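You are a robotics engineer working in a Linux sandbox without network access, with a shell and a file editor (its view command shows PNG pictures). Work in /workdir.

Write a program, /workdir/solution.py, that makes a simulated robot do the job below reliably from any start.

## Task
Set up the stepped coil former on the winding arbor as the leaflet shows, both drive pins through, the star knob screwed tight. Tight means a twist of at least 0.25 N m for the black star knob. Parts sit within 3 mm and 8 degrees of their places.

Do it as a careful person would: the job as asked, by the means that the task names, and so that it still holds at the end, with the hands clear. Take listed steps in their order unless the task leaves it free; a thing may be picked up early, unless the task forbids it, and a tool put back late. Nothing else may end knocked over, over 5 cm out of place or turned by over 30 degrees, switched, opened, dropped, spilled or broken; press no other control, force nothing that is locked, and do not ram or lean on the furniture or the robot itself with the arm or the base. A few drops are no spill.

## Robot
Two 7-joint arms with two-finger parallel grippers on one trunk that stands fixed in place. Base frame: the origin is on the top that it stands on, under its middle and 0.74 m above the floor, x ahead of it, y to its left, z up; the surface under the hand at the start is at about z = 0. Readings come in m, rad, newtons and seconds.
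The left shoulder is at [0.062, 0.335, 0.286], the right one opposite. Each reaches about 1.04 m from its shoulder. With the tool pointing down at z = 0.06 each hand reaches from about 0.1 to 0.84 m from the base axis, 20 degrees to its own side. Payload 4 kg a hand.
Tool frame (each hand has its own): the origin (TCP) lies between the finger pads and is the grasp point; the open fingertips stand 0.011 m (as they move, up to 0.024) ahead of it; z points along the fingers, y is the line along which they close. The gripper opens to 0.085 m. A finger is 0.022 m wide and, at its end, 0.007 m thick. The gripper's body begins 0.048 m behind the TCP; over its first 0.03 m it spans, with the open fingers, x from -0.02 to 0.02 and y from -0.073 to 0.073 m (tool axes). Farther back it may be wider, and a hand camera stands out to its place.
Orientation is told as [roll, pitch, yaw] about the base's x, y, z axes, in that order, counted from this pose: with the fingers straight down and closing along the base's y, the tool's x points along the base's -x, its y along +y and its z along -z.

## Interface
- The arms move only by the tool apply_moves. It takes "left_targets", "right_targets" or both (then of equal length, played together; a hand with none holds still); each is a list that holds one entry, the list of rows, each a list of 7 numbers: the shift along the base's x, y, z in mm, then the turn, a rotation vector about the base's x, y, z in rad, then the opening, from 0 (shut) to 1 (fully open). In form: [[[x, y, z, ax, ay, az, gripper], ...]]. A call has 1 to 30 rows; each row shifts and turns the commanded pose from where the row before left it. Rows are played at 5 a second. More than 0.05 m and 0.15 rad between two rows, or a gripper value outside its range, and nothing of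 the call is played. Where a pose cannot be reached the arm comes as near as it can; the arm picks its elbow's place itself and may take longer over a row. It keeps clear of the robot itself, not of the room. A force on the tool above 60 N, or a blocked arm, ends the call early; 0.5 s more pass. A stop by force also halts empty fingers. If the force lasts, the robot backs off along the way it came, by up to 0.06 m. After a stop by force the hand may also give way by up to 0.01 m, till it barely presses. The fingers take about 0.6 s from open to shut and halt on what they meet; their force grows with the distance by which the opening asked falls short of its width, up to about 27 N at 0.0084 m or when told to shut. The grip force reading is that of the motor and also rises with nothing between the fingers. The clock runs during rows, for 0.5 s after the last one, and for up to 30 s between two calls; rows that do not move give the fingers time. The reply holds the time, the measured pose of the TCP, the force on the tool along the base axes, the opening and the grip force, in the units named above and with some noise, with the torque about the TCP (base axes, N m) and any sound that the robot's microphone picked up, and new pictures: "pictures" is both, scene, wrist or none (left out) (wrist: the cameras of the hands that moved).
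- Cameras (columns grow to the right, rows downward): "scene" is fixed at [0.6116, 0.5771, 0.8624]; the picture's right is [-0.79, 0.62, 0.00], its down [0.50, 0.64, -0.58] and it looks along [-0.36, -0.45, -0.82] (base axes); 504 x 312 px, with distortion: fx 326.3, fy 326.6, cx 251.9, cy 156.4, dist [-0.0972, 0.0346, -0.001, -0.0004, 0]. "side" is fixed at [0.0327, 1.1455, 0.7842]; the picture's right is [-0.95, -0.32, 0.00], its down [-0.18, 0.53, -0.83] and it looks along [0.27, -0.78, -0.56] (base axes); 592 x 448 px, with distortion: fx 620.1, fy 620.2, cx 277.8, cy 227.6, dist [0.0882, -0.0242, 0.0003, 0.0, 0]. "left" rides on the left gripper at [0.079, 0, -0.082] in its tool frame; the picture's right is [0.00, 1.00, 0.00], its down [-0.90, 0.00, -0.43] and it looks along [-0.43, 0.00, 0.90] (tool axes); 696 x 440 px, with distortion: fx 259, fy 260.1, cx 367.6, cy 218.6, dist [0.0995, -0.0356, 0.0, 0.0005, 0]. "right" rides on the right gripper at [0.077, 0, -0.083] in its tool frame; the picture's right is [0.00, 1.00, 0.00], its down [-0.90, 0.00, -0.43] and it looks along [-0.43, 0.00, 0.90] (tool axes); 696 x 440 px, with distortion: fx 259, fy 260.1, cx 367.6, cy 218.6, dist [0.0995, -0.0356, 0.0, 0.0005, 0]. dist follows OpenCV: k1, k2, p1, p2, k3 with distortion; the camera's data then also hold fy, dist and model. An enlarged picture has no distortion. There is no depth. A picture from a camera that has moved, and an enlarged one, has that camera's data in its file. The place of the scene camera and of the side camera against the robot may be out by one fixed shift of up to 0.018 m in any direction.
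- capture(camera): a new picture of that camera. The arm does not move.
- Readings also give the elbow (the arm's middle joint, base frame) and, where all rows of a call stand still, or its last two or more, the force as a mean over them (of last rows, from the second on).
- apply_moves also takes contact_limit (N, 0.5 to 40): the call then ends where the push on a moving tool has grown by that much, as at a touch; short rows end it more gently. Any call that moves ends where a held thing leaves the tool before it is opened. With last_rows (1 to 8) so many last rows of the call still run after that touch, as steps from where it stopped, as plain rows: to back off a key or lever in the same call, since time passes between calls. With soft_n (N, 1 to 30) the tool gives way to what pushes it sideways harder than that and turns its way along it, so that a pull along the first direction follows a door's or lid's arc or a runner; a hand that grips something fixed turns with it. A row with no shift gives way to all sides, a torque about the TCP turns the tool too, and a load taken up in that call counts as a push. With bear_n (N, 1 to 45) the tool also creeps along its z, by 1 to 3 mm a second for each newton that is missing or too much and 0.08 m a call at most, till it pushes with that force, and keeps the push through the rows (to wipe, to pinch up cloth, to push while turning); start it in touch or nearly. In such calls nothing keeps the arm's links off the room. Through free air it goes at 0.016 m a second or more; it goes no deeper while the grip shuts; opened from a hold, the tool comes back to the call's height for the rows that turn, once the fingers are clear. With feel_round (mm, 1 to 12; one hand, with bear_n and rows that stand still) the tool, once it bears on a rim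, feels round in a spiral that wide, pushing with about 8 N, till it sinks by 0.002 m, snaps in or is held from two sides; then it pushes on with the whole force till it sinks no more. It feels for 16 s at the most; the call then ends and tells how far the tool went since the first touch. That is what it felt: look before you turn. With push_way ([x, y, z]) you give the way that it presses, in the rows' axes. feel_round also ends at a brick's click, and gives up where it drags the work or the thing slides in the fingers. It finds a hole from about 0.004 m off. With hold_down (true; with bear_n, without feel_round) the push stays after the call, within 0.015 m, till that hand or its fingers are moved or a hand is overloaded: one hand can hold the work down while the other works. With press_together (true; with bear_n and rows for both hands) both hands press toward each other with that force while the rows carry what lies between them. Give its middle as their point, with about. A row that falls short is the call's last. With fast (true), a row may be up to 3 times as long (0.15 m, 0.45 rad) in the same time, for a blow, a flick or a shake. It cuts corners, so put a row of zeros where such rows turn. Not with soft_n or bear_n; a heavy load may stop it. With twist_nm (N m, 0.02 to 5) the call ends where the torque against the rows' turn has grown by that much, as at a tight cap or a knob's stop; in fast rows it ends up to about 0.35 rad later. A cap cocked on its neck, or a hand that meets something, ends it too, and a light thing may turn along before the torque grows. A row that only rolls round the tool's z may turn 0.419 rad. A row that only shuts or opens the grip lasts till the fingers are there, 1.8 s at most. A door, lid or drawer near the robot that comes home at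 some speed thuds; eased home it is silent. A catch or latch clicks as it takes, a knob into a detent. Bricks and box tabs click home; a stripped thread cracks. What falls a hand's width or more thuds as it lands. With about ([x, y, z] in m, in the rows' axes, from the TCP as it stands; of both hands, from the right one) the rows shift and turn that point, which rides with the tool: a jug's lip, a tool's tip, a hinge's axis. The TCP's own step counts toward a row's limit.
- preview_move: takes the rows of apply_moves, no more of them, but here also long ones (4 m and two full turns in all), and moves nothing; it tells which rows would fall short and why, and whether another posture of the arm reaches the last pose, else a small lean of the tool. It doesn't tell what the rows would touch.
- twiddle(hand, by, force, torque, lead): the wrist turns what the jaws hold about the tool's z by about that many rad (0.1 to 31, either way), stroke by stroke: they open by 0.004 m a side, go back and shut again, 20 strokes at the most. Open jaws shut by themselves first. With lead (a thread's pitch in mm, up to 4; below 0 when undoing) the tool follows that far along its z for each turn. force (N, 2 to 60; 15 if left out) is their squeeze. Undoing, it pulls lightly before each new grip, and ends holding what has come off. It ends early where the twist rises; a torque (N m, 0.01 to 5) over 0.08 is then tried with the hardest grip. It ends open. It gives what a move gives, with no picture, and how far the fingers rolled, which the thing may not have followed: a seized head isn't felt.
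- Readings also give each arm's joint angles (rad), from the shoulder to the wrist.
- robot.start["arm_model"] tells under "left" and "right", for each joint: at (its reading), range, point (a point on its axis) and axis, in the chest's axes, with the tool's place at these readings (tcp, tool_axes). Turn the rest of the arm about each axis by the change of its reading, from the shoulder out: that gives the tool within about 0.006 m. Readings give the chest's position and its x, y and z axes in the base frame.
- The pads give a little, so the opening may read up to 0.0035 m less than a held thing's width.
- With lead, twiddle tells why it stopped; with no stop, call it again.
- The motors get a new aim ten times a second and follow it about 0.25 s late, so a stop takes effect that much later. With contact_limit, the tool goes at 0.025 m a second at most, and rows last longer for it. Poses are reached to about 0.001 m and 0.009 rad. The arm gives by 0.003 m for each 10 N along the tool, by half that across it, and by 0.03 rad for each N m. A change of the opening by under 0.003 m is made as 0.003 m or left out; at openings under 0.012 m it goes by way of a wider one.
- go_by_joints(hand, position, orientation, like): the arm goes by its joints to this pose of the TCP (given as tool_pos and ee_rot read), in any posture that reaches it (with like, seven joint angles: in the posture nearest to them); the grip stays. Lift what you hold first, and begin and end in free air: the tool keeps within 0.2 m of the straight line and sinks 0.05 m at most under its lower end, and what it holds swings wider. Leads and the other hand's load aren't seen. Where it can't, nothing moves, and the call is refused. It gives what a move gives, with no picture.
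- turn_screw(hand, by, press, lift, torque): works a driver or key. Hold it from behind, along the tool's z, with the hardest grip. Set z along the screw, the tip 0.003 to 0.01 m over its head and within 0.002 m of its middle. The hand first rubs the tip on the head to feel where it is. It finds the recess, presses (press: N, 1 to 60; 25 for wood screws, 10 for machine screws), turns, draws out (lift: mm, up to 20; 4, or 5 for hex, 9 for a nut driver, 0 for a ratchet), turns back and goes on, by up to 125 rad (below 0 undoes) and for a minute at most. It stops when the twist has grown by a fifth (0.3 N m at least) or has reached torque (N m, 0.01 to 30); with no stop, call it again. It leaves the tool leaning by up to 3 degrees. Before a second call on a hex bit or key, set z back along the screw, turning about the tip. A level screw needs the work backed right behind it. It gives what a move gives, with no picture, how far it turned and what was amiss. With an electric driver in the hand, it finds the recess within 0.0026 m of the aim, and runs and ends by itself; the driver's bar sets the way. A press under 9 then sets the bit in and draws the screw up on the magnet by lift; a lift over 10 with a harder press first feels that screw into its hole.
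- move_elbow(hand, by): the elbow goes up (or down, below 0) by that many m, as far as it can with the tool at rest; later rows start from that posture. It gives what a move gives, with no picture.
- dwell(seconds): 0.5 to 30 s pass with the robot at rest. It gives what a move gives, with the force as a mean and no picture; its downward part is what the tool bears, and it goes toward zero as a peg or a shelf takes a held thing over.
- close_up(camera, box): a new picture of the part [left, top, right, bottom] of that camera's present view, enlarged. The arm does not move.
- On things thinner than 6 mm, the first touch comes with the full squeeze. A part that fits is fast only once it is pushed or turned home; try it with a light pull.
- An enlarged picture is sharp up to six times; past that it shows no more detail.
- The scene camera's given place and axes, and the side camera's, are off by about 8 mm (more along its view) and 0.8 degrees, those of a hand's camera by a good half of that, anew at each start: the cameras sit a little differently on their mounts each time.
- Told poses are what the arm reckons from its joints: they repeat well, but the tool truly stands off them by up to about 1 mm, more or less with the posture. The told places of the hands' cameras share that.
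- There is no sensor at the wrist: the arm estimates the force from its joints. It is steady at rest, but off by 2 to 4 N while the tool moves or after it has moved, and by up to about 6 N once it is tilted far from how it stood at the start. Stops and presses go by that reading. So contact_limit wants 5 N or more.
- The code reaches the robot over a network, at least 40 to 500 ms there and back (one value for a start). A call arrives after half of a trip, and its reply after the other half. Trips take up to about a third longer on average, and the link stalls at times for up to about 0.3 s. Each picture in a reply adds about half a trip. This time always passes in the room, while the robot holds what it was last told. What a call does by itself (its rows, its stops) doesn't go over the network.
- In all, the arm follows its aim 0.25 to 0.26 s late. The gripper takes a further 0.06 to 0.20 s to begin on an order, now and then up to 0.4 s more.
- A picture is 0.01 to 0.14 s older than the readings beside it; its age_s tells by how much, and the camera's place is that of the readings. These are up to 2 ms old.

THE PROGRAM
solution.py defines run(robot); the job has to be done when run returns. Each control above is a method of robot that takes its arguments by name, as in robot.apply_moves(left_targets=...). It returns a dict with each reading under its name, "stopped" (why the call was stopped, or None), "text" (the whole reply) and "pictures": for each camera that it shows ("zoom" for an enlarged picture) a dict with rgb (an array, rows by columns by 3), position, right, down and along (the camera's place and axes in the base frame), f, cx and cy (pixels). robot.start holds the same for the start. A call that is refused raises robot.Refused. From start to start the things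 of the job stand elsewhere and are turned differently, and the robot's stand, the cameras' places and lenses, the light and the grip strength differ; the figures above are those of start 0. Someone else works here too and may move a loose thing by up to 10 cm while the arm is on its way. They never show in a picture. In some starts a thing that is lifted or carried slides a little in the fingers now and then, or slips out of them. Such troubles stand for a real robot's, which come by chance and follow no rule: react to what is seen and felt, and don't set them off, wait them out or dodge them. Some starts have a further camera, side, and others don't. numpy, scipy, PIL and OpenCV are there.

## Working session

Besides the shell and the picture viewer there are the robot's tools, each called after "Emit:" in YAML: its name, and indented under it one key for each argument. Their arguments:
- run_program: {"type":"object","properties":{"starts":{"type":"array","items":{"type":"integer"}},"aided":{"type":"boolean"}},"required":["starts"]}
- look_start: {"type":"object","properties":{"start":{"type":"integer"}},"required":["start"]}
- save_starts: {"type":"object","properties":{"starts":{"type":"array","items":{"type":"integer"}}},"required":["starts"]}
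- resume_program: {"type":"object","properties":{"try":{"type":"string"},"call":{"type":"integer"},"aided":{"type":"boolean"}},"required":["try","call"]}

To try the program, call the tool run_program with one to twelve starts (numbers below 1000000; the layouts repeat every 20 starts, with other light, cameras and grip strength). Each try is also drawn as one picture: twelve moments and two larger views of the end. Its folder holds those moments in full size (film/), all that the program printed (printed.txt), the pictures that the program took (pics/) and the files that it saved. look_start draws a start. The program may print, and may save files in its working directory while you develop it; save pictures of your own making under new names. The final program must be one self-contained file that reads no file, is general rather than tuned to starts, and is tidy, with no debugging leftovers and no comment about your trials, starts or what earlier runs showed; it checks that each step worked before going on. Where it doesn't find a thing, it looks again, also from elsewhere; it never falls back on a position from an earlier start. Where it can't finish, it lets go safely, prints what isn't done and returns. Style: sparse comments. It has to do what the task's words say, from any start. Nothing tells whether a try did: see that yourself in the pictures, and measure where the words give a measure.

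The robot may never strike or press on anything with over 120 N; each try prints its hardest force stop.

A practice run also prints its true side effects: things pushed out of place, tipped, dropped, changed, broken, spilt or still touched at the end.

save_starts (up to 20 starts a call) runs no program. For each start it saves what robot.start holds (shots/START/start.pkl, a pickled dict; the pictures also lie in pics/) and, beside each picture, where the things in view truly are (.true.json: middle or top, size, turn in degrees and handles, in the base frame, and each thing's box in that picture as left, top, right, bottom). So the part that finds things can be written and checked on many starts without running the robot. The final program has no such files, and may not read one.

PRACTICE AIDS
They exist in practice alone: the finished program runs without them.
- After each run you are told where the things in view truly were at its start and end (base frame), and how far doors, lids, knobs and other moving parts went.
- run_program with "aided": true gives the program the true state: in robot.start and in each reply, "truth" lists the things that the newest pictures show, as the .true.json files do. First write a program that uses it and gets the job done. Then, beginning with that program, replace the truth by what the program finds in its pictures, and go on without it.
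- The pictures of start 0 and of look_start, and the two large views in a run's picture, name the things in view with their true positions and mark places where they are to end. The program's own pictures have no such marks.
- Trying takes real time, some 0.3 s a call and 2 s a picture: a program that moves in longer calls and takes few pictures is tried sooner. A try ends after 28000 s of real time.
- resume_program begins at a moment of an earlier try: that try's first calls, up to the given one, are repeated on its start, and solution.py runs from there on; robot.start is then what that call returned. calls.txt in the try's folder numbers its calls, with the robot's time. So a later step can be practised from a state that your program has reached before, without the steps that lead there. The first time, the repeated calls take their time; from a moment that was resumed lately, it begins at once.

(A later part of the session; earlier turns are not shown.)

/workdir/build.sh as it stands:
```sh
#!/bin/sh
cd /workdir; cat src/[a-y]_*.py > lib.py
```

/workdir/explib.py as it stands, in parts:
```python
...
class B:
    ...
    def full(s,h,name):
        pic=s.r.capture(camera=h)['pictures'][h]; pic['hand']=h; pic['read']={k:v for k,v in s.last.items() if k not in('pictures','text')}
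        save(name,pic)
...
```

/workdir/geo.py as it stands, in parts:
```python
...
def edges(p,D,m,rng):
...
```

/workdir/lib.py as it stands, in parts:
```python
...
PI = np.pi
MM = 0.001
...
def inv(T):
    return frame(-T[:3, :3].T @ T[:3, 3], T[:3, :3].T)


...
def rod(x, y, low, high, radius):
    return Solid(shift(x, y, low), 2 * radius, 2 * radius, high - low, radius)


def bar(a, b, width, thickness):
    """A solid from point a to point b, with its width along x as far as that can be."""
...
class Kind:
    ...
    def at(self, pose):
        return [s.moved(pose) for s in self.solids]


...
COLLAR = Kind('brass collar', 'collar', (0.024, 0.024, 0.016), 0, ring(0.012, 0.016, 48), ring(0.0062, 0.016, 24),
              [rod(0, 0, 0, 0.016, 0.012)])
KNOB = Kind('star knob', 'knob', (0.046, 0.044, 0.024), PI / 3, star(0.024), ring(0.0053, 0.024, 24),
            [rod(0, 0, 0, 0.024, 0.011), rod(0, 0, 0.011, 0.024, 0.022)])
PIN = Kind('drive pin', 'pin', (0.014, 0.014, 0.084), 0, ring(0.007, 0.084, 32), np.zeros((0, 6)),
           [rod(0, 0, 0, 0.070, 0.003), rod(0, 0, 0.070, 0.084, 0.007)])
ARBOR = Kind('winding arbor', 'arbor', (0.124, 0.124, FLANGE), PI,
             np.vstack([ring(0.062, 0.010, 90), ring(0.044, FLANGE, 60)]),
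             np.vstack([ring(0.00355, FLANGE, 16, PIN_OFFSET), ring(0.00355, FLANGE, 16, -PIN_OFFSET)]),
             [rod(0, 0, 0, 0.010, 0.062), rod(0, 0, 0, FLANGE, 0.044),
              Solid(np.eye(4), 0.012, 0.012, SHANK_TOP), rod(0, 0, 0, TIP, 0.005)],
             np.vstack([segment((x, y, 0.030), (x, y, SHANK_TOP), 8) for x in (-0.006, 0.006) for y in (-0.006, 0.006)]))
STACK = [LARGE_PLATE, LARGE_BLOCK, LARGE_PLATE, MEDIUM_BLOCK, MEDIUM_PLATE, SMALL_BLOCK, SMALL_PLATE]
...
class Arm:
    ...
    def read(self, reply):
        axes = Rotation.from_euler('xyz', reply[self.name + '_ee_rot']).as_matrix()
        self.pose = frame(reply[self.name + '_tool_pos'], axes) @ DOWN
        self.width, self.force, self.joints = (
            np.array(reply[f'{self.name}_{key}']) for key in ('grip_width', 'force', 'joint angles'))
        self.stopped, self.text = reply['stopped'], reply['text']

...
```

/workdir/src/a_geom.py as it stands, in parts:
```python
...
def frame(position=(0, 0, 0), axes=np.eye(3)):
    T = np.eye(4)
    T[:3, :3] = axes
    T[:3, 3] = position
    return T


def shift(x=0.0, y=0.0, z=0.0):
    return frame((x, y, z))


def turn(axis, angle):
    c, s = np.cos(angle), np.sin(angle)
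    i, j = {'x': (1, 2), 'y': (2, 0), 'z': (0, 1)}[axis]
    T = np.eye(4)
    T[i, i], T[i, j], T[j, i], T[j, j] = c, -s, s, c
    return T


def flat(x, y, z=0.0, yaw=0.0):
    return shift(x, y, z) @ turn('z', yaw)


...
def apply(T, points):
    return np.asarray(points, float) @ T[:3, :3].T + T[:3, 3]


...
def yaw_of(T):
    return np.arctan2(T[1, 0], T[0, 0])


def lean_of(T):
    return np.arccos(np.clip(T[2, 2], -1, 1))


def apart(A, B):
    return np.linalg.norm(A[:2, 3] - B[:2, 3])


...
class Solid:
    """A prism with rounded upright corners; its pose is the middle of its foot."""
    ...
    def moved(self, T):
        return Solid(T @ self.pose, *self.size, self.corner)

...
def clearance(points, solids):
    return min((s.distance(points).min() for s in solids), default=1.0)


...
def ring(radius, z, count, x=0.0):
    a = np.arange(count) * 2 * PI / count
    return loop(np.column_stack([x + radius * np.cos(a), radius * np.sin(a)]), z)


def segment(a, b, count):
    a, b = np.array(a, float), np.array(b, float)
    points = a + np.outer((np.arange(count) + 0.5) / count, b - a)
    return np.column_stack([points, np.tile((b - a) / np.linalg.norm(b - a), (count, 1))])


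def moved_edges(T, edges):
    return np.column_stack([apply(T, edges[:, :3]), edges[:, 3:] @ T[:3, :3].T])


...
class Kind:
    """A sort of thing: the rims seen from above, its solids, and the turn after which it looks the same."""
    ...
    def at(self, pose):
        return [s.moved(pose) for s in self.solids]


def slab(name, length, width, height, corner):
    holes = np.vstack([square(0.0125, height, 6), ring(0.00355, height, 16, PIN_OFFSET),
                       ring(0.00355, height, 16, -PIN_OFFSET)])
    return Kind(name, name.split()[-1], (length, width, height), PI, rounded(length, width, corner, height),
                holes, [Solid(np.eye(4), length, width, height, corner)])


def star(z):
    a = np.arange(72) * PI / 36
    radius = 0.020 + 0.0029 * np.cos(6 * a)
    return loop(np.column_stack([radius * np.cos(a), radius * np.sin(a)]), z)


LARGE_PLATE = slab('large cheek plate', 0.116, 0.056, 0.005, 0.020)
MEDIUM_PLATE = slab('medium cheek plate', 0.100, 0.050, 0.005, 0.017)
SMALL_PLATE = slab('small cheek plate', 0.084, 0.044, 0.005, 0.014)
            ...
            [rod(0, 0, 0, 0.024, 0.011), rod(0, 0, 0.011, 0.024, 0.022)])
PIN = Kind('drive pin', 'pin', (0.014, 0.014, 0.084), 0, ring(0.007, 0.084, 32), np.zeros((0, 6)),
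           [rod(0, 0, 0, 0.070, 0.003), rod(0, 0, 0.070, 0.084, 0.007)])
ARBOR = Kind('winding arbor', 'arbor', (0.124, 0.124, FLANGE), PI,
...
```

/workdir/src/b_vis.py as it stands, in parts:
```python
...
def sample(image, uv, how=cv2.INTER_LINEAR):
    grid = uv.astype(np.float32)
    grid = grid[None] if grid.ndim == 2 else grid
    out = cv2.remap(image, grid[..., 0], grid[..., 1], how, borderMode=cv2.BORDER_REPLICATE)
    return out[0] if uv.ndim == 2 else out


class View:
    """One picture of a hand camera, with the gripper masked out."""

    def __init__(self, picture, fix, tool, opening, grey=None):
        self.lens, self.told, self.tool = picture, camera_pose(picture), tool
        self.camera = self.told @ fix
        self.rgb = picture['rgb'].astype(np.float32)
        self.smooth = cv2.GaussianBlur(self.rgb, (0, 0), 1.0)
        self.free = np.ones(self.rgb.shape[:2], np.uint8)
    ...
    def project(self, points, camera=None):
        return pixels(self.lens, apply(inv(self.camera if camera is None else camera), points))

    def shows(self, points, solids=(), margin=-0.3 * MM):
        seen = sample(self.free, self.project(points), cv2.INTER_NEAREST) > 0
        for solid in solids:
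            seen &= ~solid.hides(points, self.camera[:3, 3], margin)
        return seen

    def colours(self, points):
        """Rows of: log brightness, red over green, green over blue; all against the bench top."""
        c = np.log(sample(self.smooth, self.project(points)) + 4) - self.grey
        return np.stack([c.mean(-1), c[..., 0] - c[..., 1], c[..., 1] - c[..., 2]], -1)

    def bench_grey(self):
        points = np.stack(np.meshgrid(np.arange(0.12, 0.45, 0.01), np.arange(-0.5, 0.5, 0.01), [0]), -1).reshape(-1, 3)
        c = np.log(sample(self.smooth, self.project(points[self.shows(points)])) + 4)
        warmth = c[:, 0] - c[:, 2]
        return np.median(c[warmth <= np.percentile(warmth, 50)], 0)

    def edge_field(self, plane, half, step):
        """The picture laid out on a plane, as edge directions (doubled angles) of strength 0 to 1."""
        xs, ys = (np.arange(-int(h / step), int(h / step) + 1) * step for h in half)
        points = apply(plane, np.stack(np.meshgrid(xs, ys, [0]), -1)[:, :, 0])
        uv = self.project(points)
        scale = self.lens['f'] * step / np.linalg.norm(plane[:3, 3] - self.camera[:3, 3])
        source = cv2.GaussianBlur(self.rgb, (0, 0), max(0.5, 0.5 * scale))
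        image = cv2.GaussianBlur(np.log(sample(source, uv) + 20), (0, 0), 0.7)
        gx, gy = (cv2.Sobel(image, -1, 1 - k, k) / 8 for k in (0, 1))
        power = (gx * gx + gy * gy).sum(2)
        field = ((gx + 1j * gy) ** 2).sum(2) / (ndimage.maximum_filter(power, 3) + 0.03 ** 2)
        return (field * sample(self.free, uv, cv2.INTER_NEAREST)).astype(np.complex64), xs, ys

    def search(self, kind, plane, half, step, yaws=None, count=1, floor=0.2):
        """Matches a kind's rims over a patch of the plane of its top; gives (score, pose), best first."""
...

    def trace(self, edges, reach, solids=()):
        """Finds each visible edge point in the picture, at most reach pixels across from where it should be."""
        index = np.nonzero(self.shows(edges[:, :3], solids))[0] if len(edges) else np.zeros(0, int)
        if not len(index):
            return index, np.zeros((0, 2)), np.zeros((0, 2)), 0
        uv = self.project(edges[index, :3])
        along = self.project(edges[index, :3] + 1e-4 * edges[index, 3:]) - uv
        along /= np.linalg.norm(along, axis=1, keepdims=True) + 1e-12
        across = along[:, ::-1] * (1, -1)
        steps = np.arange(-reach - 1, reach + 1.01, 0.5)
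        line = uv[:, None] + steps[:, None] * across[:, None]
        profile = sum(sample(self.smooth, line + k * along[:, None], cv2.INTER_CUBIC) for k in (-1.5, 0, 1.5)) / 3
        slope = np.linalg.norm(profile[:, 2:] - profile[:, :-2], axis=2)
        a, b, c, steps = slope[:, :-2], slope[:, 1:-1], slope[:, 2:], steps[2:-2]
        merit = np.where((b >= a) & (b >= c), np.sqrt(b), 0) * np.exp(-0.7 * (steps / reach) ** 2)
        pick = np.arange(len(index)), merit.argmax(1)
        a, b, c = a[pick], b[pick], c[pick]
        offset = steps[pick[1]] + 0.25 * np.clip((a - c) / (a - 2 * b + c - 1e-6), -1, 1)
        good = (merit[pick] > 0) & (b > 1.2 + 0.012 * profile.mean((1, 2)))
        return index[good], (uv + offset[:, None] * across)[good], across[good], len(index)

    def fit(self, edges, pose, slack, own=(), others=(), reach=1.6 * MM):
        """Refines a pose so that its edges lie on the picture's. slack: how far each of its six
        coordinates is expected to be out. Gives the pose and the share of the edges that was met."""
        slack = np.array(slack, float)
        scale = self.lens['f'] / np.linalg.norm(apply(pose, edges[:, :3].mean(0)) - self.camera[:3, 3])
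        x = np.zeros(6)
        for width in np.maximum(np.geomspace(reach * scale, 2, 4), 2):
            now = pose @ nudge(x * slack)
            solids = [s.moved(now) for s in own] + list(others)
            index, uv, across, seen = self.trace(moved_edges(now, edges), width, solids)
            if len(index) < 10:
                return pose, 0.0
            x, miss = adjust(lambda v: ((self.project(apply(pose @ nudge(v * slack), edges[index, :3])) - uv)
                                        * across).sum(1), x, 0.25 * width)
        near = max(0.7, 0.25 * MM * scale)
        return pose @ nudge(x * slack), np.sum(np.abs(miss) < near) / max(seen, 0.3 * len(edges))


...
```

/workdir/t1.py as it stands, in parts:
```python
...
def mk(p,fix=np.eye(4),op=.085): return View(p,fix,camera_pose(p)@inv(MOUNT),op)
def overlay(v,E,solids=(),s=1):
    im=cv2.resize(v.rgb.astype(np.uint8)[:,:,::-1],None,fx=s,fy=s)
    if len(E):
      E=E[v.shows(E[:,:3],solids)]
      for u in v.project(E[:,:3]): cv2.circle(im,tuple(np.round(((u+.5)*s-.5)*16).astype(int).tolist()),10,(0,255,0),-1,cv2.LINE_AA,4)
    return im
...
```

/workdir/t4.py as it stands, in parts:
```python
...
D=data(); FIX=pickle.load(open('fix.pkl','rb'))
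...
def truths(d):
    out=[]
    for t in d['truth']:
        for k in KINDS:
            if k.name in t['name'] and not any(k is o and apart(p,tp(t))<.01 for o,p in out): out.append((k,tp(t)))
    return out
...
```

```bash
cd /workdir && python - <<'E'
s=open('src/b_vis.py').read()
s=s.replace('''    def trace(self''','''    def best_of(self, edges, poses, step=0.7 * MM):
        """The one of many poses whose edges lie best on the picture's."""
        distance = np.linalg.norm(apply(poses[0], edges[:, :3].mean(0)) - self.camera[:3, 3])
        sigma = max(0.8, self.lens['f'] * step / distance)
        field = directions(cv2.GaussianBlur(np.log(self.rgb + 20), (0, 0), sigma), int(2 * sigma) | 1, 0.02 / sigma)
        field = np.dstack([field.real, field.imag]) * self.free[..., None]
        points, along = (np.einsum('nij,mj->nmi', poses[:, :3, :3], e) for e in (edges[:, :3], edges[:, 3:]))
        points += poses[:, None, :3, 3]
        uv = self.project(points)
        along = (self.project(points + 1e-4 * along) - uv) @ (1, 1j)
        match = -(sample(field, uv) @ (1, 1j)) * along.conj() / (along + 1e-12)
        return poses[match.real.mean(1).argmax()]

    def trace(self''')
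s=s.replace('''        image = cv2.GaussianBlur(np.log(sample(source, uv) + 20), (0, 0), 0.7)
        gx, gy = (cv2.Sobel(image, -1, 1 - k, k) / 8 for k in (0, 1))
        power = (gx * gx + gy * gy).sum(2)
        field = ((gx + 1j * gy) ** 2).sum(2) / (ndimage.maximum_filter(power, 3) + 0.03 ** 2)
        return (field * sample(self.free, uv, cv2.INTER_NEAREST)).astype(np.complex64), xs, ys
''','''        field = directions(cv2.GaussianBlur(np.log(sample(source, uv) + 20), (0, 0), 0.7), 3, 0.03)
        return field * sample(self.free, uv, cv2.INTER_NEAREST), xs, ys
''')
s=s.replace('''        """The picture laid out on a plane, as edge directions (doubled angles) of strength 0 to 1."""
''','''        """The picture's edge directions, laid out on a plane."""
''')
s=s.replace('''class View:''','''def directions(image, spread, noise):
    """Edge directions as complex numbers (doubled angles) of strength 0 to 1."""
    gx, gy = (cv2.Sobel(image, -1, 1 - k, k) / 8 for k in (0, 1))
    strongest = ndimage.maximum_filter((gx * gx + gy * gy).sum(2), spread)
    return (((gx + 1j * gy) ** 2).sum(2) / (strongest + noise ** 2)).astype(np.complex64)


class View:''')
open('src/b_vis.py','w').write(s)
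E
cat > src/d_bench.py <<'E'


# ---------------------------------------------------------------- what lies where

COLOUR = {
    'plate': lambda light, red, yellow: red > 0.15 and -0.02 < red - yellow < 0.45,
    'block': lambda light, red, yellow: light > 0.05 and 0.1 < yellow < 0.45 and -0.25 < red - yellow < 0.02,
    'collar': lambda light, red, yellow: yellow > 0.3 and yellow - red > 0.2,
    'knob': lambda light, red, yellow: light < -0.1 and abs(red) < 0.15 and abs(yellow) < 0.12,
    'pin': lambda light, red, yellow: red - yellow > 0.38,
    'arbor': lambda light, red, yellow: abs(red) < 0.2 and abs(yellow) < 0.2,
}
LOOSE = list(dict.fromkeys(STACK)) + [PIN, COLLAR, KNOB]
RIBS, PIN_FOOT = 0.016, 0.004
LEVELS = {'plate': (RIBS, 0.0), 'pin': (PIN_FOOT,)}
LEAFLET_SLOPE = np.radians(63)
ROBOT = [rod(0.06, -0.33, 0, 0.33, 0.05), rod(0.06, 0.33, 0, 0.33, 0.05), rod(0, 0, 0, 0.11, 0.048),
         Solid(shift(-0.02, 0, 0.065), 0.19, 0.07, 0.05), bar((0, 0, 0.1), (-0.12, 0, 0.7), 0.08, 0.07)]


class Thing:
    def __init__(self, kind, pose, score=1.0):
        self.kind, self.pose, self.score = kind, pose, score
        self.face = apply(pose, kind.outline[:, :3] * (0.72, 0.72, 1))

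    def overlaps(self, other):
        return apart(self.pose, other.pose) < 0.35 * (self.kind.width + other.kind.width)


def find(view, kind, centre, half, solids=(), levels=None, step=2 * MM):
    """All things of a kind that a view shows on a patch of the bench."""
    found = []
    for level in levels or LEVELS.get(kind.family, (0.0,)):
        for score, pose in view.search(kind, flat(*centre[:2], level + kind.height), half, step, count=80):
            face = Thing(kind, pose).face
            if not COLOUR[kind.family](*np.median(view.colours(face), 0)) or view.shows(face, solids).mean() < 0.7:
                continue
            slack = (3 * MM, 3 * MM, 0.5 * MM, 0, 0, 0.08 if kind.period else 0)
            pose, share = view.fit(kind.edges, pose, slack, kind.solids, solids, 1.5 * step)
            if share > 0.55 and score * share > 0.22:
                found.append(Thing(kind, pose, score * share))
    return found


def distinct(things):
    kept = []
    for thing in sorted(things, key=lambda t: -t.score):
        if not any(thing.overlaps(other) for other in kept):
            kept.append(thing)
    return kept


def find_leaflet(views):
    """The leaflet's lower front edge: the pose at which it is white inside its borders and not outside."""
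    def border(inset):
        up = np.r_[np.full(20, inset), np.tile(np.linspace(0.02, 0.2, 8), 2)]
        across = np.r_[np.linspace(-0.19, 0.19, 20), np.repeat([inset - 0.21, 0.21 - inset], 8)]
        slope = np.where(up > 0, LEAFLET_SLOPE, 0)
        return np.column_stack([up * np.cos(slope), across, up * np.sin(slope)])

    def white(view, points):
        c = view.colours(points)
        return np.clip(c[..., 0] / 0.4, 0, 1) * (np.abs(c[..., 1:]).max(-1) < 0.18)

    best = 0, 0.55, 0.0, 0.0
    for reach, step, inset in ((np.array([0.2, 0.36, 0.6]), (0.01, 0.02, 0.05), 0.014),
                               (np.array([0.015, 0.03, 0.06]), (0.003, 0.005, 0.012), 0.005)):
        xs, ys, yaws = (np.arange(-r, r, s) + b for r, s, b in zip(reach, step, best[1:]))
        places = np.stack(np.meshgrid(xs, ys, [0]), -1).reshape(-1, 1, 3)
        scored = []
        for yaw in yaws:
            inner, outer = (places + apply(turn('z', yaw), border(i)) for i in (inset, -inset))
            gain = sum((white(v, inner) - white(v, outer)) * v.shows(inner) * v.shows(outer) for v in views).sum(1)
            scored.append((gain.max(), *places[gain.argmax(), 0, :2], yaw))
        best = max(scored)
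    return flat(best[1], best[2], 0, best[3]) if best[0] > 8 else None


class Bench:
    """What the robot knows of the bench: the fixed solids, the loose things and what is on the arbor."""

    def __init__(self, arbor, leaflet):
        x, y = arbor[:2, 3]
        self.arbor, self.things, self.mounted, self.holder, self.board = arbor, [], [], [], []
        self.leaflet = Solid(leaflet @ turn('y', PI / 2 - LEAFLET_SLOPE) @ shift(0.07), 0.14, 0.43, 0.297)
        self.walls = [Solid(shift(x, y - 0.8, -0.1), 3, 0.4, 1.5), Solid(shift(x + 0.6, y, -0.1), 0.4, 3, 1.5)]
        self.reels = [Solid(shift(x + 0.34, y + 0.48 * side), 0.1, 0.19, 0.082) for side in (1, -1)]

    def tall(self):
        return [self.leaflet] + self.walls + ROBOT

    def on_arbor(self):
        return [s for kind, seat in [(ARBOR, np.eye(4))] + self.mounted for s in kind.at(self.arbor @ seat)]

    def screens(self):
        return self.tall() + self.holder + self.on_arbor()

    def solids(self, but=None):
        loose = [s for thing in self.things if thing is not but for s in thing.kind.at(thing.pose)]
        return self.screens() + self.reels + self.board + loose

    def left_over(self, kind):
        return STACK.count(kind) + {PIN: 2, COLLAR: 1, KNOB: 1}.get(kind, 0) - sum(k is kind for k, _ in self.mounted)

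    def notice(self, views, centre, half):
        """Brings the list of loose things up to date from what these views show of a patch."""
        screens, seen = self.screens(), []
        for view, kind in itertools.product(views, filter(self.left_over, LOOSE)):
            for thing in find(view, kind, centre, half, screens):
                thing.score *= 0.3 / max(0.3, np.linalg.norm(thing.pose[:3, 3] - view.camera[:3, 3])) ** 0.3
                seen.append(thing)
        seen = distinct(seen)
        for thing in self.things:
            inside = np.all(np.abs(thing.pose[:2, 3] - centre[:2]) < np.array(half) - 0.005)
            rim = apply(thing.pose, thing.kind.outline[:, :3])
            if not (inside and any(view.shows(rim, screens).all() for view in views)):
                seen.append(Thing(thing.kind, thing.pose, 0.01))
        seen = distinct(seen)
        self.things = [t for kind in LOOSE for t in [t for t in seen if t.kind is kind][:self.left_over(kind)]]
        pins = [t.pose[:3, 3] for t in self.things if t.kind is PIN]
        if len(pins) == 2 and not self.holder and abs(np.linalg.norm(pins[0] - pins[1]) - 0.044) < 0.01:
            pose = flat(*np.mean(pins, 0)[:2], 0, np.arctan2(*(pins[0] - pins[1])[1::-1]))
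            self.holder = [Solid(pose, 0.092, 0.032, 0.04), Solid(pose, 0.128, 0.026, 0.006)]
        for thing in self.things:
            if thing.kind.family == 'plate' and thing.pose[2, 3] > RIBS / 2:
                if clearance(thing.pose[None, :3, 3] * (1, 1, 0), self.board) > 0:
                    self.board.append(Solid(flat(*thing.pose[:2, 3], 0, yaw_of(thing.pose)), 0.146, 0.092, 0.008))
E
sh build.sh; cat > t5.py <<'E'
from t4 import *
for s,d in D.items():
    t0=time.time()
    vs=[mk(d[n]) for n in ('s0','s1','s2')]
    for v in vs: v.grey=v.bench_grey()
    lf=find_leaflet(vs); t1=time.time()
    t=[t for t in d['truth'] if 'leaflet' in t['name']][0]; L=flat(*t['centre'][:2],0,np.radians(t['yaw']+90))@shift(-.0965)
    e=inv(L)@lf
    ar=distinct([t for v in vs for t in find(v,ARBOR,(.35,0),(.2,.3),Bench(np.eye(4),lf).tall()[:1]+ROBOT,(-.008,0,.008))])
    A=[p for k,p in truths(d) if k is ARBOR][0]; t2=time.time()
    print(s,'leaflet err',e[:2,3]*1e3,np.degrees(yaw_of(e)).round(1),'arbor',[(round(a.score,2),round(apart(a.pose,A)*1e3),round(np.degrees(yaw_of(a.pose)))) for a in ar])
    for v,n in zip(vs,('s0','s1','s2')): v.camera=v.told@FIX[s,d[n]['hand']]
    b=Bench(A,lf); b.notice(vs,np.array([.34,-.05]),(.33,.62)); t3=time.time()
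    o=[]
    for k,p in truths(d):
        if k is ARBOR: continue
        m=[t for t in b.things if t.kind is k and apart(t.pose,p)<.012]
        o.append(f'{k.name[:1]}{k.family[0]}:'+(f'{apart(m[0].pose,p)*1e3:.1f}/{(m[0].pose[2,3]-p[2,3])*1e3:.0f}' if m else 'MISSING'))
    print('   ',len(b.things),len(b.holder),len(b.board),' '.join(o),np.array([t1-t0,t2-t1,t3-t2]))
E
python t5.py
```

```text
21 leaflet err [-4.09  4.49] -2.1 arbor [(np.float64(0.69), 11, 91)]
    11 0 3 lp:1.4/-0 lb:1.4/0 lp:1.4/-0 mb:1.1/0 mp:8.4/-16 sb:1.8/0 sp:1.0/-0 dp:MISSING dp:3.8/-0 bc:1.2/0 sk:2.3/-0 [1.26 0.89 7.6 ]
22 leaflet err [-1.87  3.01] 0.1 arbor [(np.float64(0.74), 2, 89)]
    11 0 4 lp:0.7/-0 lb:3.2/-0 lp:1.0/-0 mb:2.9/0 mp:1.3/-0 sb:1.9/0 sp:0.9/-0 dp:MISSING dp:3.4/-0 bc:0.9/0 sk:3.5/0 [1.06 0.91 8.29]
23 leaflet err [2.46 1.36] -0.4 arbor [(np.float64(0.43), 5, 53)]
    11 0 4 lp:2.5/-0 lb:0.3/-0 lp:2.1/-0 mb:0.7/-0 mp:1.8/-0 sb:1.8/-0 sp:2.2/-0 dp:MISSING dp:MISSING bc:0.4/-0 sk:1.3/-0 [1.11 0.9  8.76]
24 leaflet err [ 1.5 -5. ] -0.1 arbor [(np.float64(0.63), 6, 88)]
    11 0 3 lp:1.5/-0 lb:1.4/0 lp:1.0/-0 mb:1.1/0 mp:8.8/-16 sb:1.0/0 sp:1.5/-0 dp:MISSING dp:1.2/-0 bc:0.9/0 sk:1.8/-0 [1.14 0.93 8.57]
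25 leaflet err [ 2.97 -1.41] 0.6 arbor [(np.float64(0.42), 3, 40)]
    11 0 4 lp:1.4/-0 lb:1.0/0 lp:1.0/0 mb:1.2/-0 mp:0.9/-0 sb:1.6/-0 sp:1.3/-0 dp:MISSING dp:1.6/-0 bc:1.6/-0 sk:4.0/-0 [1.07 0.89 8.37]
26 leaflet err [2.5 9. ] -1.5 arbor [(np.float64(0.69), 6, 89)]
    11 0 4 lp:0.8/-0 lb:1.9/0 lp:0.8/-0 mb:0.7/0 mp:0.6/-0 sb:1.9/0 sp:0.8/-0 dp:1.7/-0 dp:MISSING bc:1.7/-0 sk:1.0/-0 [1.04 0.86 6.75]
27 leaflet err [ 5.38 -1.82] 0.2 arbor [(np.float64(0.67), 4, 88)]
    11 2 4 lp:0.8/-0 lb:4.0/-0 lp:2.7/-0 mb:2.9/0 mp:1.9/-0 sb:2.3/0 sp:1.5/0 dp:9.7/-0 dp:4.2/-0 bc:3.0/-0 sk:1.0/-0 [0.9  0.7  7.17]
28 leaflet err [ 0.48 -0.32] -0.3 arbor [(np.float64(0.78), 4, 90)]
    11 2 4 lp:1.0/-0 lb:1.8/-0 lp:0.9/-0 mb:2.2/-0 mp:1.0/-0 sb:0.8/-0 sp:0.4/-0 dp:2.0/-0 dp:2.9/-0 bc:0.3/-0 sk:3.3/-0 [0.9  0.72 6.79]
29 leaflet err [ 1.76 -2.11] 0.4 arbor [(np.float64(0.76), 7, 89)]
    11 0 4 lp:1.3/-0 lb:1.6/-0 lp:1.1/0 mb:0.8/-0 mp:1.1/-0 sb:1.2/-0 sp:1.6/-0 dp:MISSING dp:3.0/0 bc:1.0/-0 sk:1.9/0 [0.9  0.7  7.22]
30 leaflet err [1.5  4.96] 0.4 arbor [(np.float64(0.65), 6, 90)]
    11 0 4 lp:0.7/-0 lb:0.2/0 lp:1.1/-0 mb:0.3/-0 mp:0.8/-0 sb:1.2/-0 sp:1.1/-0 dp:MISSING dp:2.2/-0 bc:0.8/-0 sk:1.0/-0 [0.97 0.82 7.25]
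31 leaflet err [ 5.1  -5.91] 0.1 arbor [(np.float64(0.75), 3, 89)]
    11 2 4 lp:0.8/-0 lb:0.3/0 lp:0.7/-0 mb:1.0/-0 mp:0.5/-0 sb:0.2/-0 sp:0.9/-0 dp:0.1/0 dp:1.8/-0 bc:0.7/-0 sk:1.6/-0 [0.95 0.73 6.98]
32 leaflet err [-4.2   8.28] -0.1 arbor [(np.float64(0.57), 9, 38)]
    11 2 4 lp:0.6/-0 lb:0.8/0 lp:0.8/-0 mb:1.1/0 mp:0.9/-0 sb:1.0/0 sp:0.4/-0 dp:1.4/-0 dp:3.2/0 bc:0.6/-0 sk:0.8/-0 [0.9  0.72 6.81]
```

```bash
cd /workdir && python - <<'E'
s=open('src/a_geom.py').read()
s=s.replace('''        return [s.moved(pose) for s in self.solids]

''','''        return [s.moved(pose) for s in self.solids]

    def edges_from(self, eye):
        return self.edges


class Pin(Kind):
    def edges_from(self, eye, shaft=False):
        """The outline of the head, and of the shaft if asked, from an eye in the pin's frame."""
        top, neck = ring(0.007, 0.0832, 32), ring(0.007, 0.0705, 32)
        parts = [top[top[:, 0] < -0.001], neck[(neck[:, 0] > 0.001) & ~(shaft & (neck[:, 0] > 1))]]
        for side in (1, -1):
            parts.append(segment((0, side * 0.007, 0.071), (0, side * 0.007, 0.083), 6))
            if shaft:
                parts.append(segment((0, side * 0.003, 0.006), (0, side * 0.003, 0.066), 20))
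        return moved_edges(turn('z', np.arctan2(eye[1], eye[0])), np.vstack(parts))

''',1)
s=s.replace("PIN = Kind(","PIN = Pin(").replace("          [rod(0, 0, 0, 0.070","         [rod(0, 0, 0, 0.070")
open('src/a_geom.py','w').write(s)
E
sh build.sh; cat > t6.py <<'E'
from t4 import *
ims=[]
for s,d in list(D.items())[:12]:
    v=mk(d['pins'],FIX[s,'right'])
    for k,p in truths(d):
        if k is not PIN: continue
        E=PIN.edges_from(apply(inv(p),v.camera[:3,3]),True); E0=PIN.edges_from(apply(inv(p),v.camera[:3,3]))
        q,sh=v.fit(E0,p,(.002,.002,0,0,0,0))
        print(s,(q[:3,3]-p[:3,3])*1e3,round(sh,2),end=' | ')
        u=v.project(apply(q,[0,0,.07])).astype(int); im=overlay(v,moved_edges(q,E),s=3)
        ims.append(im[u[1]*3-170:u[1]*3+170,u[0]*3-150:u[0]*3+150])
    print()
cv2.imwrite('v/a.png',np.vstack([np.hstack(ims[i:i+6]) for i in (0,6)]))
E
python t6.py
```

```text
21 [0.35 0.02 0.  ] 0.98 | 21 [0.51 0.89 0.  ] 0.98 | 
22 [ 0.56 -0.63  0.  ] 0.95 | 22 [-0.63  0.22  0.  ] 1.0 | 
23 [ 0.32 -0.89  0.  ] 1.0 | 23 [ 0.11 -0.2   0.  ] 0.95 | 
24 [ 0.68 -1.46  0.  ] 0.9 | 24 [ 0.71 -0.53  0.  ] 0.93 | 
25 [1.05 0.02 0.  ] 0.98 | 25 [-0.01  0.83  0.  ] 0.98 | 
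26 [-0.06 -1.11  0.  ] 1.0 | 26 [ 0.14 -0.22  0.  ] 0.98 | 
27 [ 1.78 -0.18  0.  ] 0.95 | 27 [0.49 0.74 0.  ] 1.0 | 
28 [ 1.21 -0.97  0.  ] 1.0 | 28 [ 0.62 -0.26  0.  ] 1.0 | 
29 [ 0.67 -0.74  0.  ] 1.0 | 29 [-0.18  0.1   0.  ] 1.0 | 
30 [ 1.02 -0.99  0.  ] 1.0 | 30 [ 0.01 -0.18  0.  ] 1.0 | 
31 [ 1.45 -1.39  0.  ] 1.0 | 31 [ 0.41 -0.54  0.  ] 1.0 | 
32 [ 0.76 -1.27  0.  ] 1.0 | 32 [-0.29 -0.52  0.  ] 1.0 | 
```

View /workdir/v/a.png

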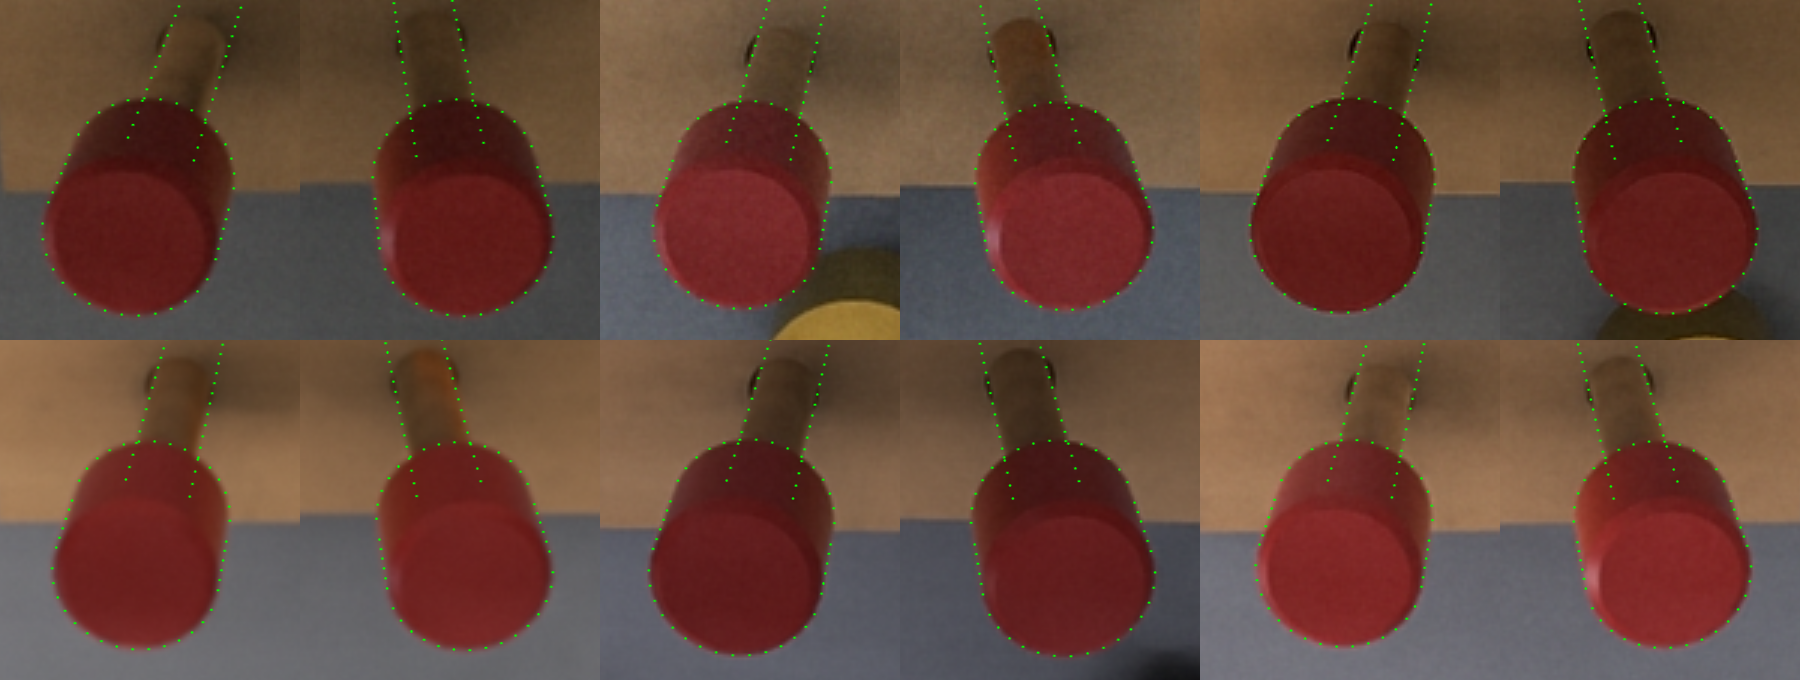

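```bash
cd /workdir && python - <<'E'
s=open('src/a_geom.py').read()
a=s.index('class Pin(Kind)'); b=s.index('def slab(')
s=s[:a]+'''class Pin(Kind):
    def edges_from(self, eye):
        """The outline of head and shaft, from an eye in the pin's frame."""
        top, neck, point = ring(0.007, 0.0832, 32), ring(0.007, 0.0705, 32), ring(0.002, 0, 16)
        parts = [top[top[:, 0] < -0.001], neck[neck[:, 0] > 0.001], point[point[:, 0] > 0.0005]]
        for side in (1, -1):
            parts += [segment((0, side * 0.007, 0.071), (0, side * 0.007, 0.083), 6),
                      segment((0, side * 0.003, 0.006), (0, side * 0.003, 0.062), 12)]
        return moved_edges(turn('z', np.arctan2(eye[1], eye[0])), np.vstack(parts))


'''+s[b:]
open('src/a_geom.py','w').write(s)

s=open('src/b_vis.py').read()
s=s.replace('''    def edge_field(self, plane, half, step):
        """The picture's edge directions, laid out on a plane."""
        xs, ys = (np.arange(-int(h / step), int(h / step) + 1) * step for h in half)
        points = apply(plane, np.stack(np.meshgrid(xs, ys, [0]), -1)[:, :, 0])
        uv = self.project(points)
''','''    def blobs(self, plane, half, colour):
        """The middles and areas of the patches of a colour, laid out on a plane."""
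        points = lattice(plane, half, MM)[0]
        mask = colour(*np.moveaxis(self.colours(points), -1, 0)) & self.shows(points)
        _, _, stats, middles = cv2.connectedComponentsWithStats(mask.astype(np.uint8))
        return [(points[int(round(v)), int(round(u))], area * MM * MM) for (u, v), area in zip(middles[1:], stats[1:, 4])]

    def edge_field(self, plane, half, step):
        """The picture's edge directions, laid out on a plane."""
        points, xs, ys = lattice(plane, half, step)
        uv = self.project(points)
''')
s=s.replace('''def directions(''','''def lattice(plane, half, step):
    xs, ys = (np.arange(-int(h / step), int(h / step) + 1) * step for h in half)
    return apply(plane, np.stack(np.meshgrid(xs, ys, [0]), -1)[:, :, 0]), xs, ys


def directions(''')
s=s.replace('''    def colours(self''','''    def edges(self, kind, pose):
        return kind.edges_from(apply(inv(pose), self.camera[:3, 3]))

    def colours(self''')
s=s.replace('''    def fit(self, edges, pose, slack, own=(), others=(), reach=1.6 * MM):
        """Refines a pose so that its edges lie on the picture's. slack: how far each of its six
        coordinates is expected to be out. Gives the pose and the share of the edges that was met."""
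        slack = np.array(slack, float)
''','''    def fit(self, kind, pose, slack, others=(), reach=1.6 * MM):
        """Refines a pose so that the kind's edges lie on the picture's. slack: how far each of its six
        coordinates is expected to be out. Gives the pose and the share of the edges that was met."""
        edges, slack = self.edges(kind, pose), np.array(slack, float)
''')
s=s.replace("solids = [s.moved(now) for s in own] + list(others)\n            index, uv, across, seen = self.trace(moved_edges(now, edges), width, solids)","index, uv, across, seen = self.trace(moved_edges(now, edges), width, kind.at(now) + list(others))")
open('src/b_vis.py','w').write(s)

s=open('src/d_bench.py').read()
a=s.index('def find(view'); b=s.index('def distinct(')
s=s[:a]+'''def measure(view, kind, pose, solids, reach=1.6 * MM):
    """Refines the pose of a thing on the bench; a plate or block may also lie askew."""
    spin = 0.08 if kind.period else 0
    if kind in STACK:
        pose, share = view.fit(kind, pose, (3 * MM, 3 * MM, 4 * MM, 0.05, 0.05, spin), solids, reach)
        level = min(LEVELS.get(kind.family, (0.0,)), key=lambda z: abs(z - pose[2, 3]))
        ray = pose[:3, 3] - view.camera[:3, 3]
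        if abs(level - pose[2, 3]) > 0.002 + 0.012 * np.linalg.norm(ray) or lean_of(pose) > 0.07:
            return pose, 0.9 * share
        pose = flat(*(pose[:3, 3] + ray * (level - pose[2, 3]) / ray[2]), yaw_of(pose))
    return view.fit(kind, pose, (3 * MM, 3 * MM, 0, 0, 0, spin), solids, reach)


def find(view, kind, centre, half, solids=(), levels=None, step=2 * MM):
    """All things of a kind that a view shows on a patch of the bench."""
    found = []
    for level in levels or LEVELS.get(kind.family, (0.0,)):
        if kind is PIN:
            heads = view.blobs(flat(*centre[:2], level + HEAD), half, COLOUR['pin'])
            guesses = [(0.6, flat(*middle[:2], level)) for middle, area in heads if 8e-5 < area < 5e-4]
        else:
            guesses = view.search(kind, flat(*centre[:2], level + kind.height), half, step, count=80)
        for score, pose in guesses:
            if Thing(kind, pose).shown_in(view, solids):
                pose, share = measure(view, kind, pose, solids, 1.5 * step)
                if share > 0.5 and score * share > 0.22:
                    found.append(Thing(kind, pose, score * share))
    return found


'''+s[b:]
s=s.replace('''        self.face = apply(pose, kind.outline[:, :3] * (0.72, 0.72, 1))
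''','''
    def shown_in(self, view, solids=()):
        """Whether the view has a clear sight of the place, and the thing's colour is there."""
        face = apply(self.pose, self.kind.outline[:, :3] * (0.72, 0.72, 1))
        return COLOUR[self.kind.family](*np.median(view.colours(face), 0)) and view.shows(face, solids).mean() > 0.7
''')
s=s.replace("RIBS, PIN_FOOT = 0.016, 0.004","RIBS, PIN_FOOT, HEAD = 0.016, 0.004, 0.077")
s=s.replace('''            if not (inside and any(view.shows(rim, screens).all() for view in views)):
''','''            if not (inside and any(v.shows(rim, screens).all() and not thing.shown_in(v) for v in views)):
''')
s=s.replace("        return self.tall() + self.holder + self.on_arbor()","        return self.tall() + self.reels + self.holder + self.on_arbor()")
s=s.replace("self.screens() + self.reels + self.board","self.screens() + self.board")
s=s.replace("thing.score *= 0.3 / max(0.3, np.linalg.norm(thing.pose[:3, 3] - view.camera[:3, 3])) ** 0.3","thing.score /= np.sqrt(np.linalg.norm(thing.pose[:3, 3] - view.camera[:3, 3]))")
open('src/d_bench.py','w').write(s)
E
sh build.sh; sed -i 's/print(s,.leaflet err.*/pass/' t5.py; python t5.py
```

```text
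    11 2 3 lp:1.5/0 lb:1.4/0 lp:1.4/0 mb:1.1/0 mp:8.5/-16 sb:1.8/0 sp:1.0/0 dp:1.1/0 dp:1.7/0 bc:1.2/0 sk:2.3/0 [1.12 0.78 9.13]
    11 2 4 lp:0.7/0 lb:1.7/0 lp:1.0/0 mb:2.9/0 mp:1.3/0 sb:1.9/0 sp:0.9/0 dp:1.1/0 dp:0.7/0 bc:0.9/0 sk:1.4/0 [1.04 0.84 8.95]
    11 2 4 lp:2.5/0 lb:0.3/0 lp:2.1/0 mb:0.8/0 mp:1.8/0 sb:1.8/0 sp:2.2/0 dp:1.2/0 dp:0.5/0 bc:0.4/0 sk:1.4/0 [ 0.98  0.8  10.03]
    11 2 4 lp:1.5/0 lb:1.4/0 lp:1.0/0 mb:1.1/0 mp:0.9/0 sb:1.0/0 sp:1.4/0 dp:2.0/0 dp:1.5/0 bc:0.9/0 sk:1.8/0 [1.07 0.83 7.98]
    11 2 4 lp:1.5/0 lb:1.0/0 lp:1.0/0 mb:1.2/0 mp:0.9/0 sb:1.6/0 sp:1.3/0 dp:0.4/0 dp:1.0/0 bc:1.6/0 sk:1.3/0 [0.83 0.68 7.77]
    11 2 4 lp:0.8/0 lb:1.9/0 lp:0.8/0 mb:0.7/0 mp:0.6/0 sb:1.9/0 sp:0.8/0 dp:0.7/0 dp:1.6/0 bc:1.7/0 sk:1.1/0 [0.9  0.75 8.3 ]
    11 2 4 lp:0.8/0 lb:1.0/0 lp:2.7/0 mb:2.8/0 mp:1.9/0 sb:2.3/0 sp:1.5/0 dp:1.3/0 dp:0.4/0 bc:3.0/0 sk:1.0/0 [0.86 0.67 8.64]
    11 2 4 lp:1.0/0 lb:1.8/0 lp:0.9/0 mb:2.2/-0 mp:1.0/0 sb:0.8/0 sp:0.4/0 dp:1.6/0 dp:1.6/0 bc:0.3/0 sk:3.3/0 [0.98 0.75 8.52]
    11 2 4 lp:1.3/0 lb:0.7/0 lp:1.1/0 mb:0.8/0 mp:1.0/0 sb:1.4/0 sp:1.6/0 dp:0.8/0 dp:1.2/0 bc:1.0/0 sk:1.1/0 [0.96 0.77 8.8 ]
    11 2 4 lp:0.6/0 lb:0.2/0 lp:1.1/0 mb:0.3/0 mp:0.8/0 sb:1.2/0 sp:1.1/0 dp:1.2/0 dp:0.7/0 bc:0.8/0 sk:1.0/0 [0.97 0.72 8.61]
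    11 2 4 lp:0.8/0 lb:0.3/0 lp:0.7/0 mb:1.0/0 mp:0.5/0 sb:0.2/0 sp:0.9/0 dp:1.0/0 dp:0.8/0 bc:0.7/0 sk:1.7/0 [0.97 0.75 8.5 ]
    11 2 4 lp:0.6/0 lb:0.8/0 lp:0.8/0 mb:1.1/0 mp:0.9/0 sb:1.0/0 sp:0.4/0 dp:0.8/0 dp:0.5/0 bc:0.6/0 sk:0.8/0 [0.99 0.77 8.93]
```

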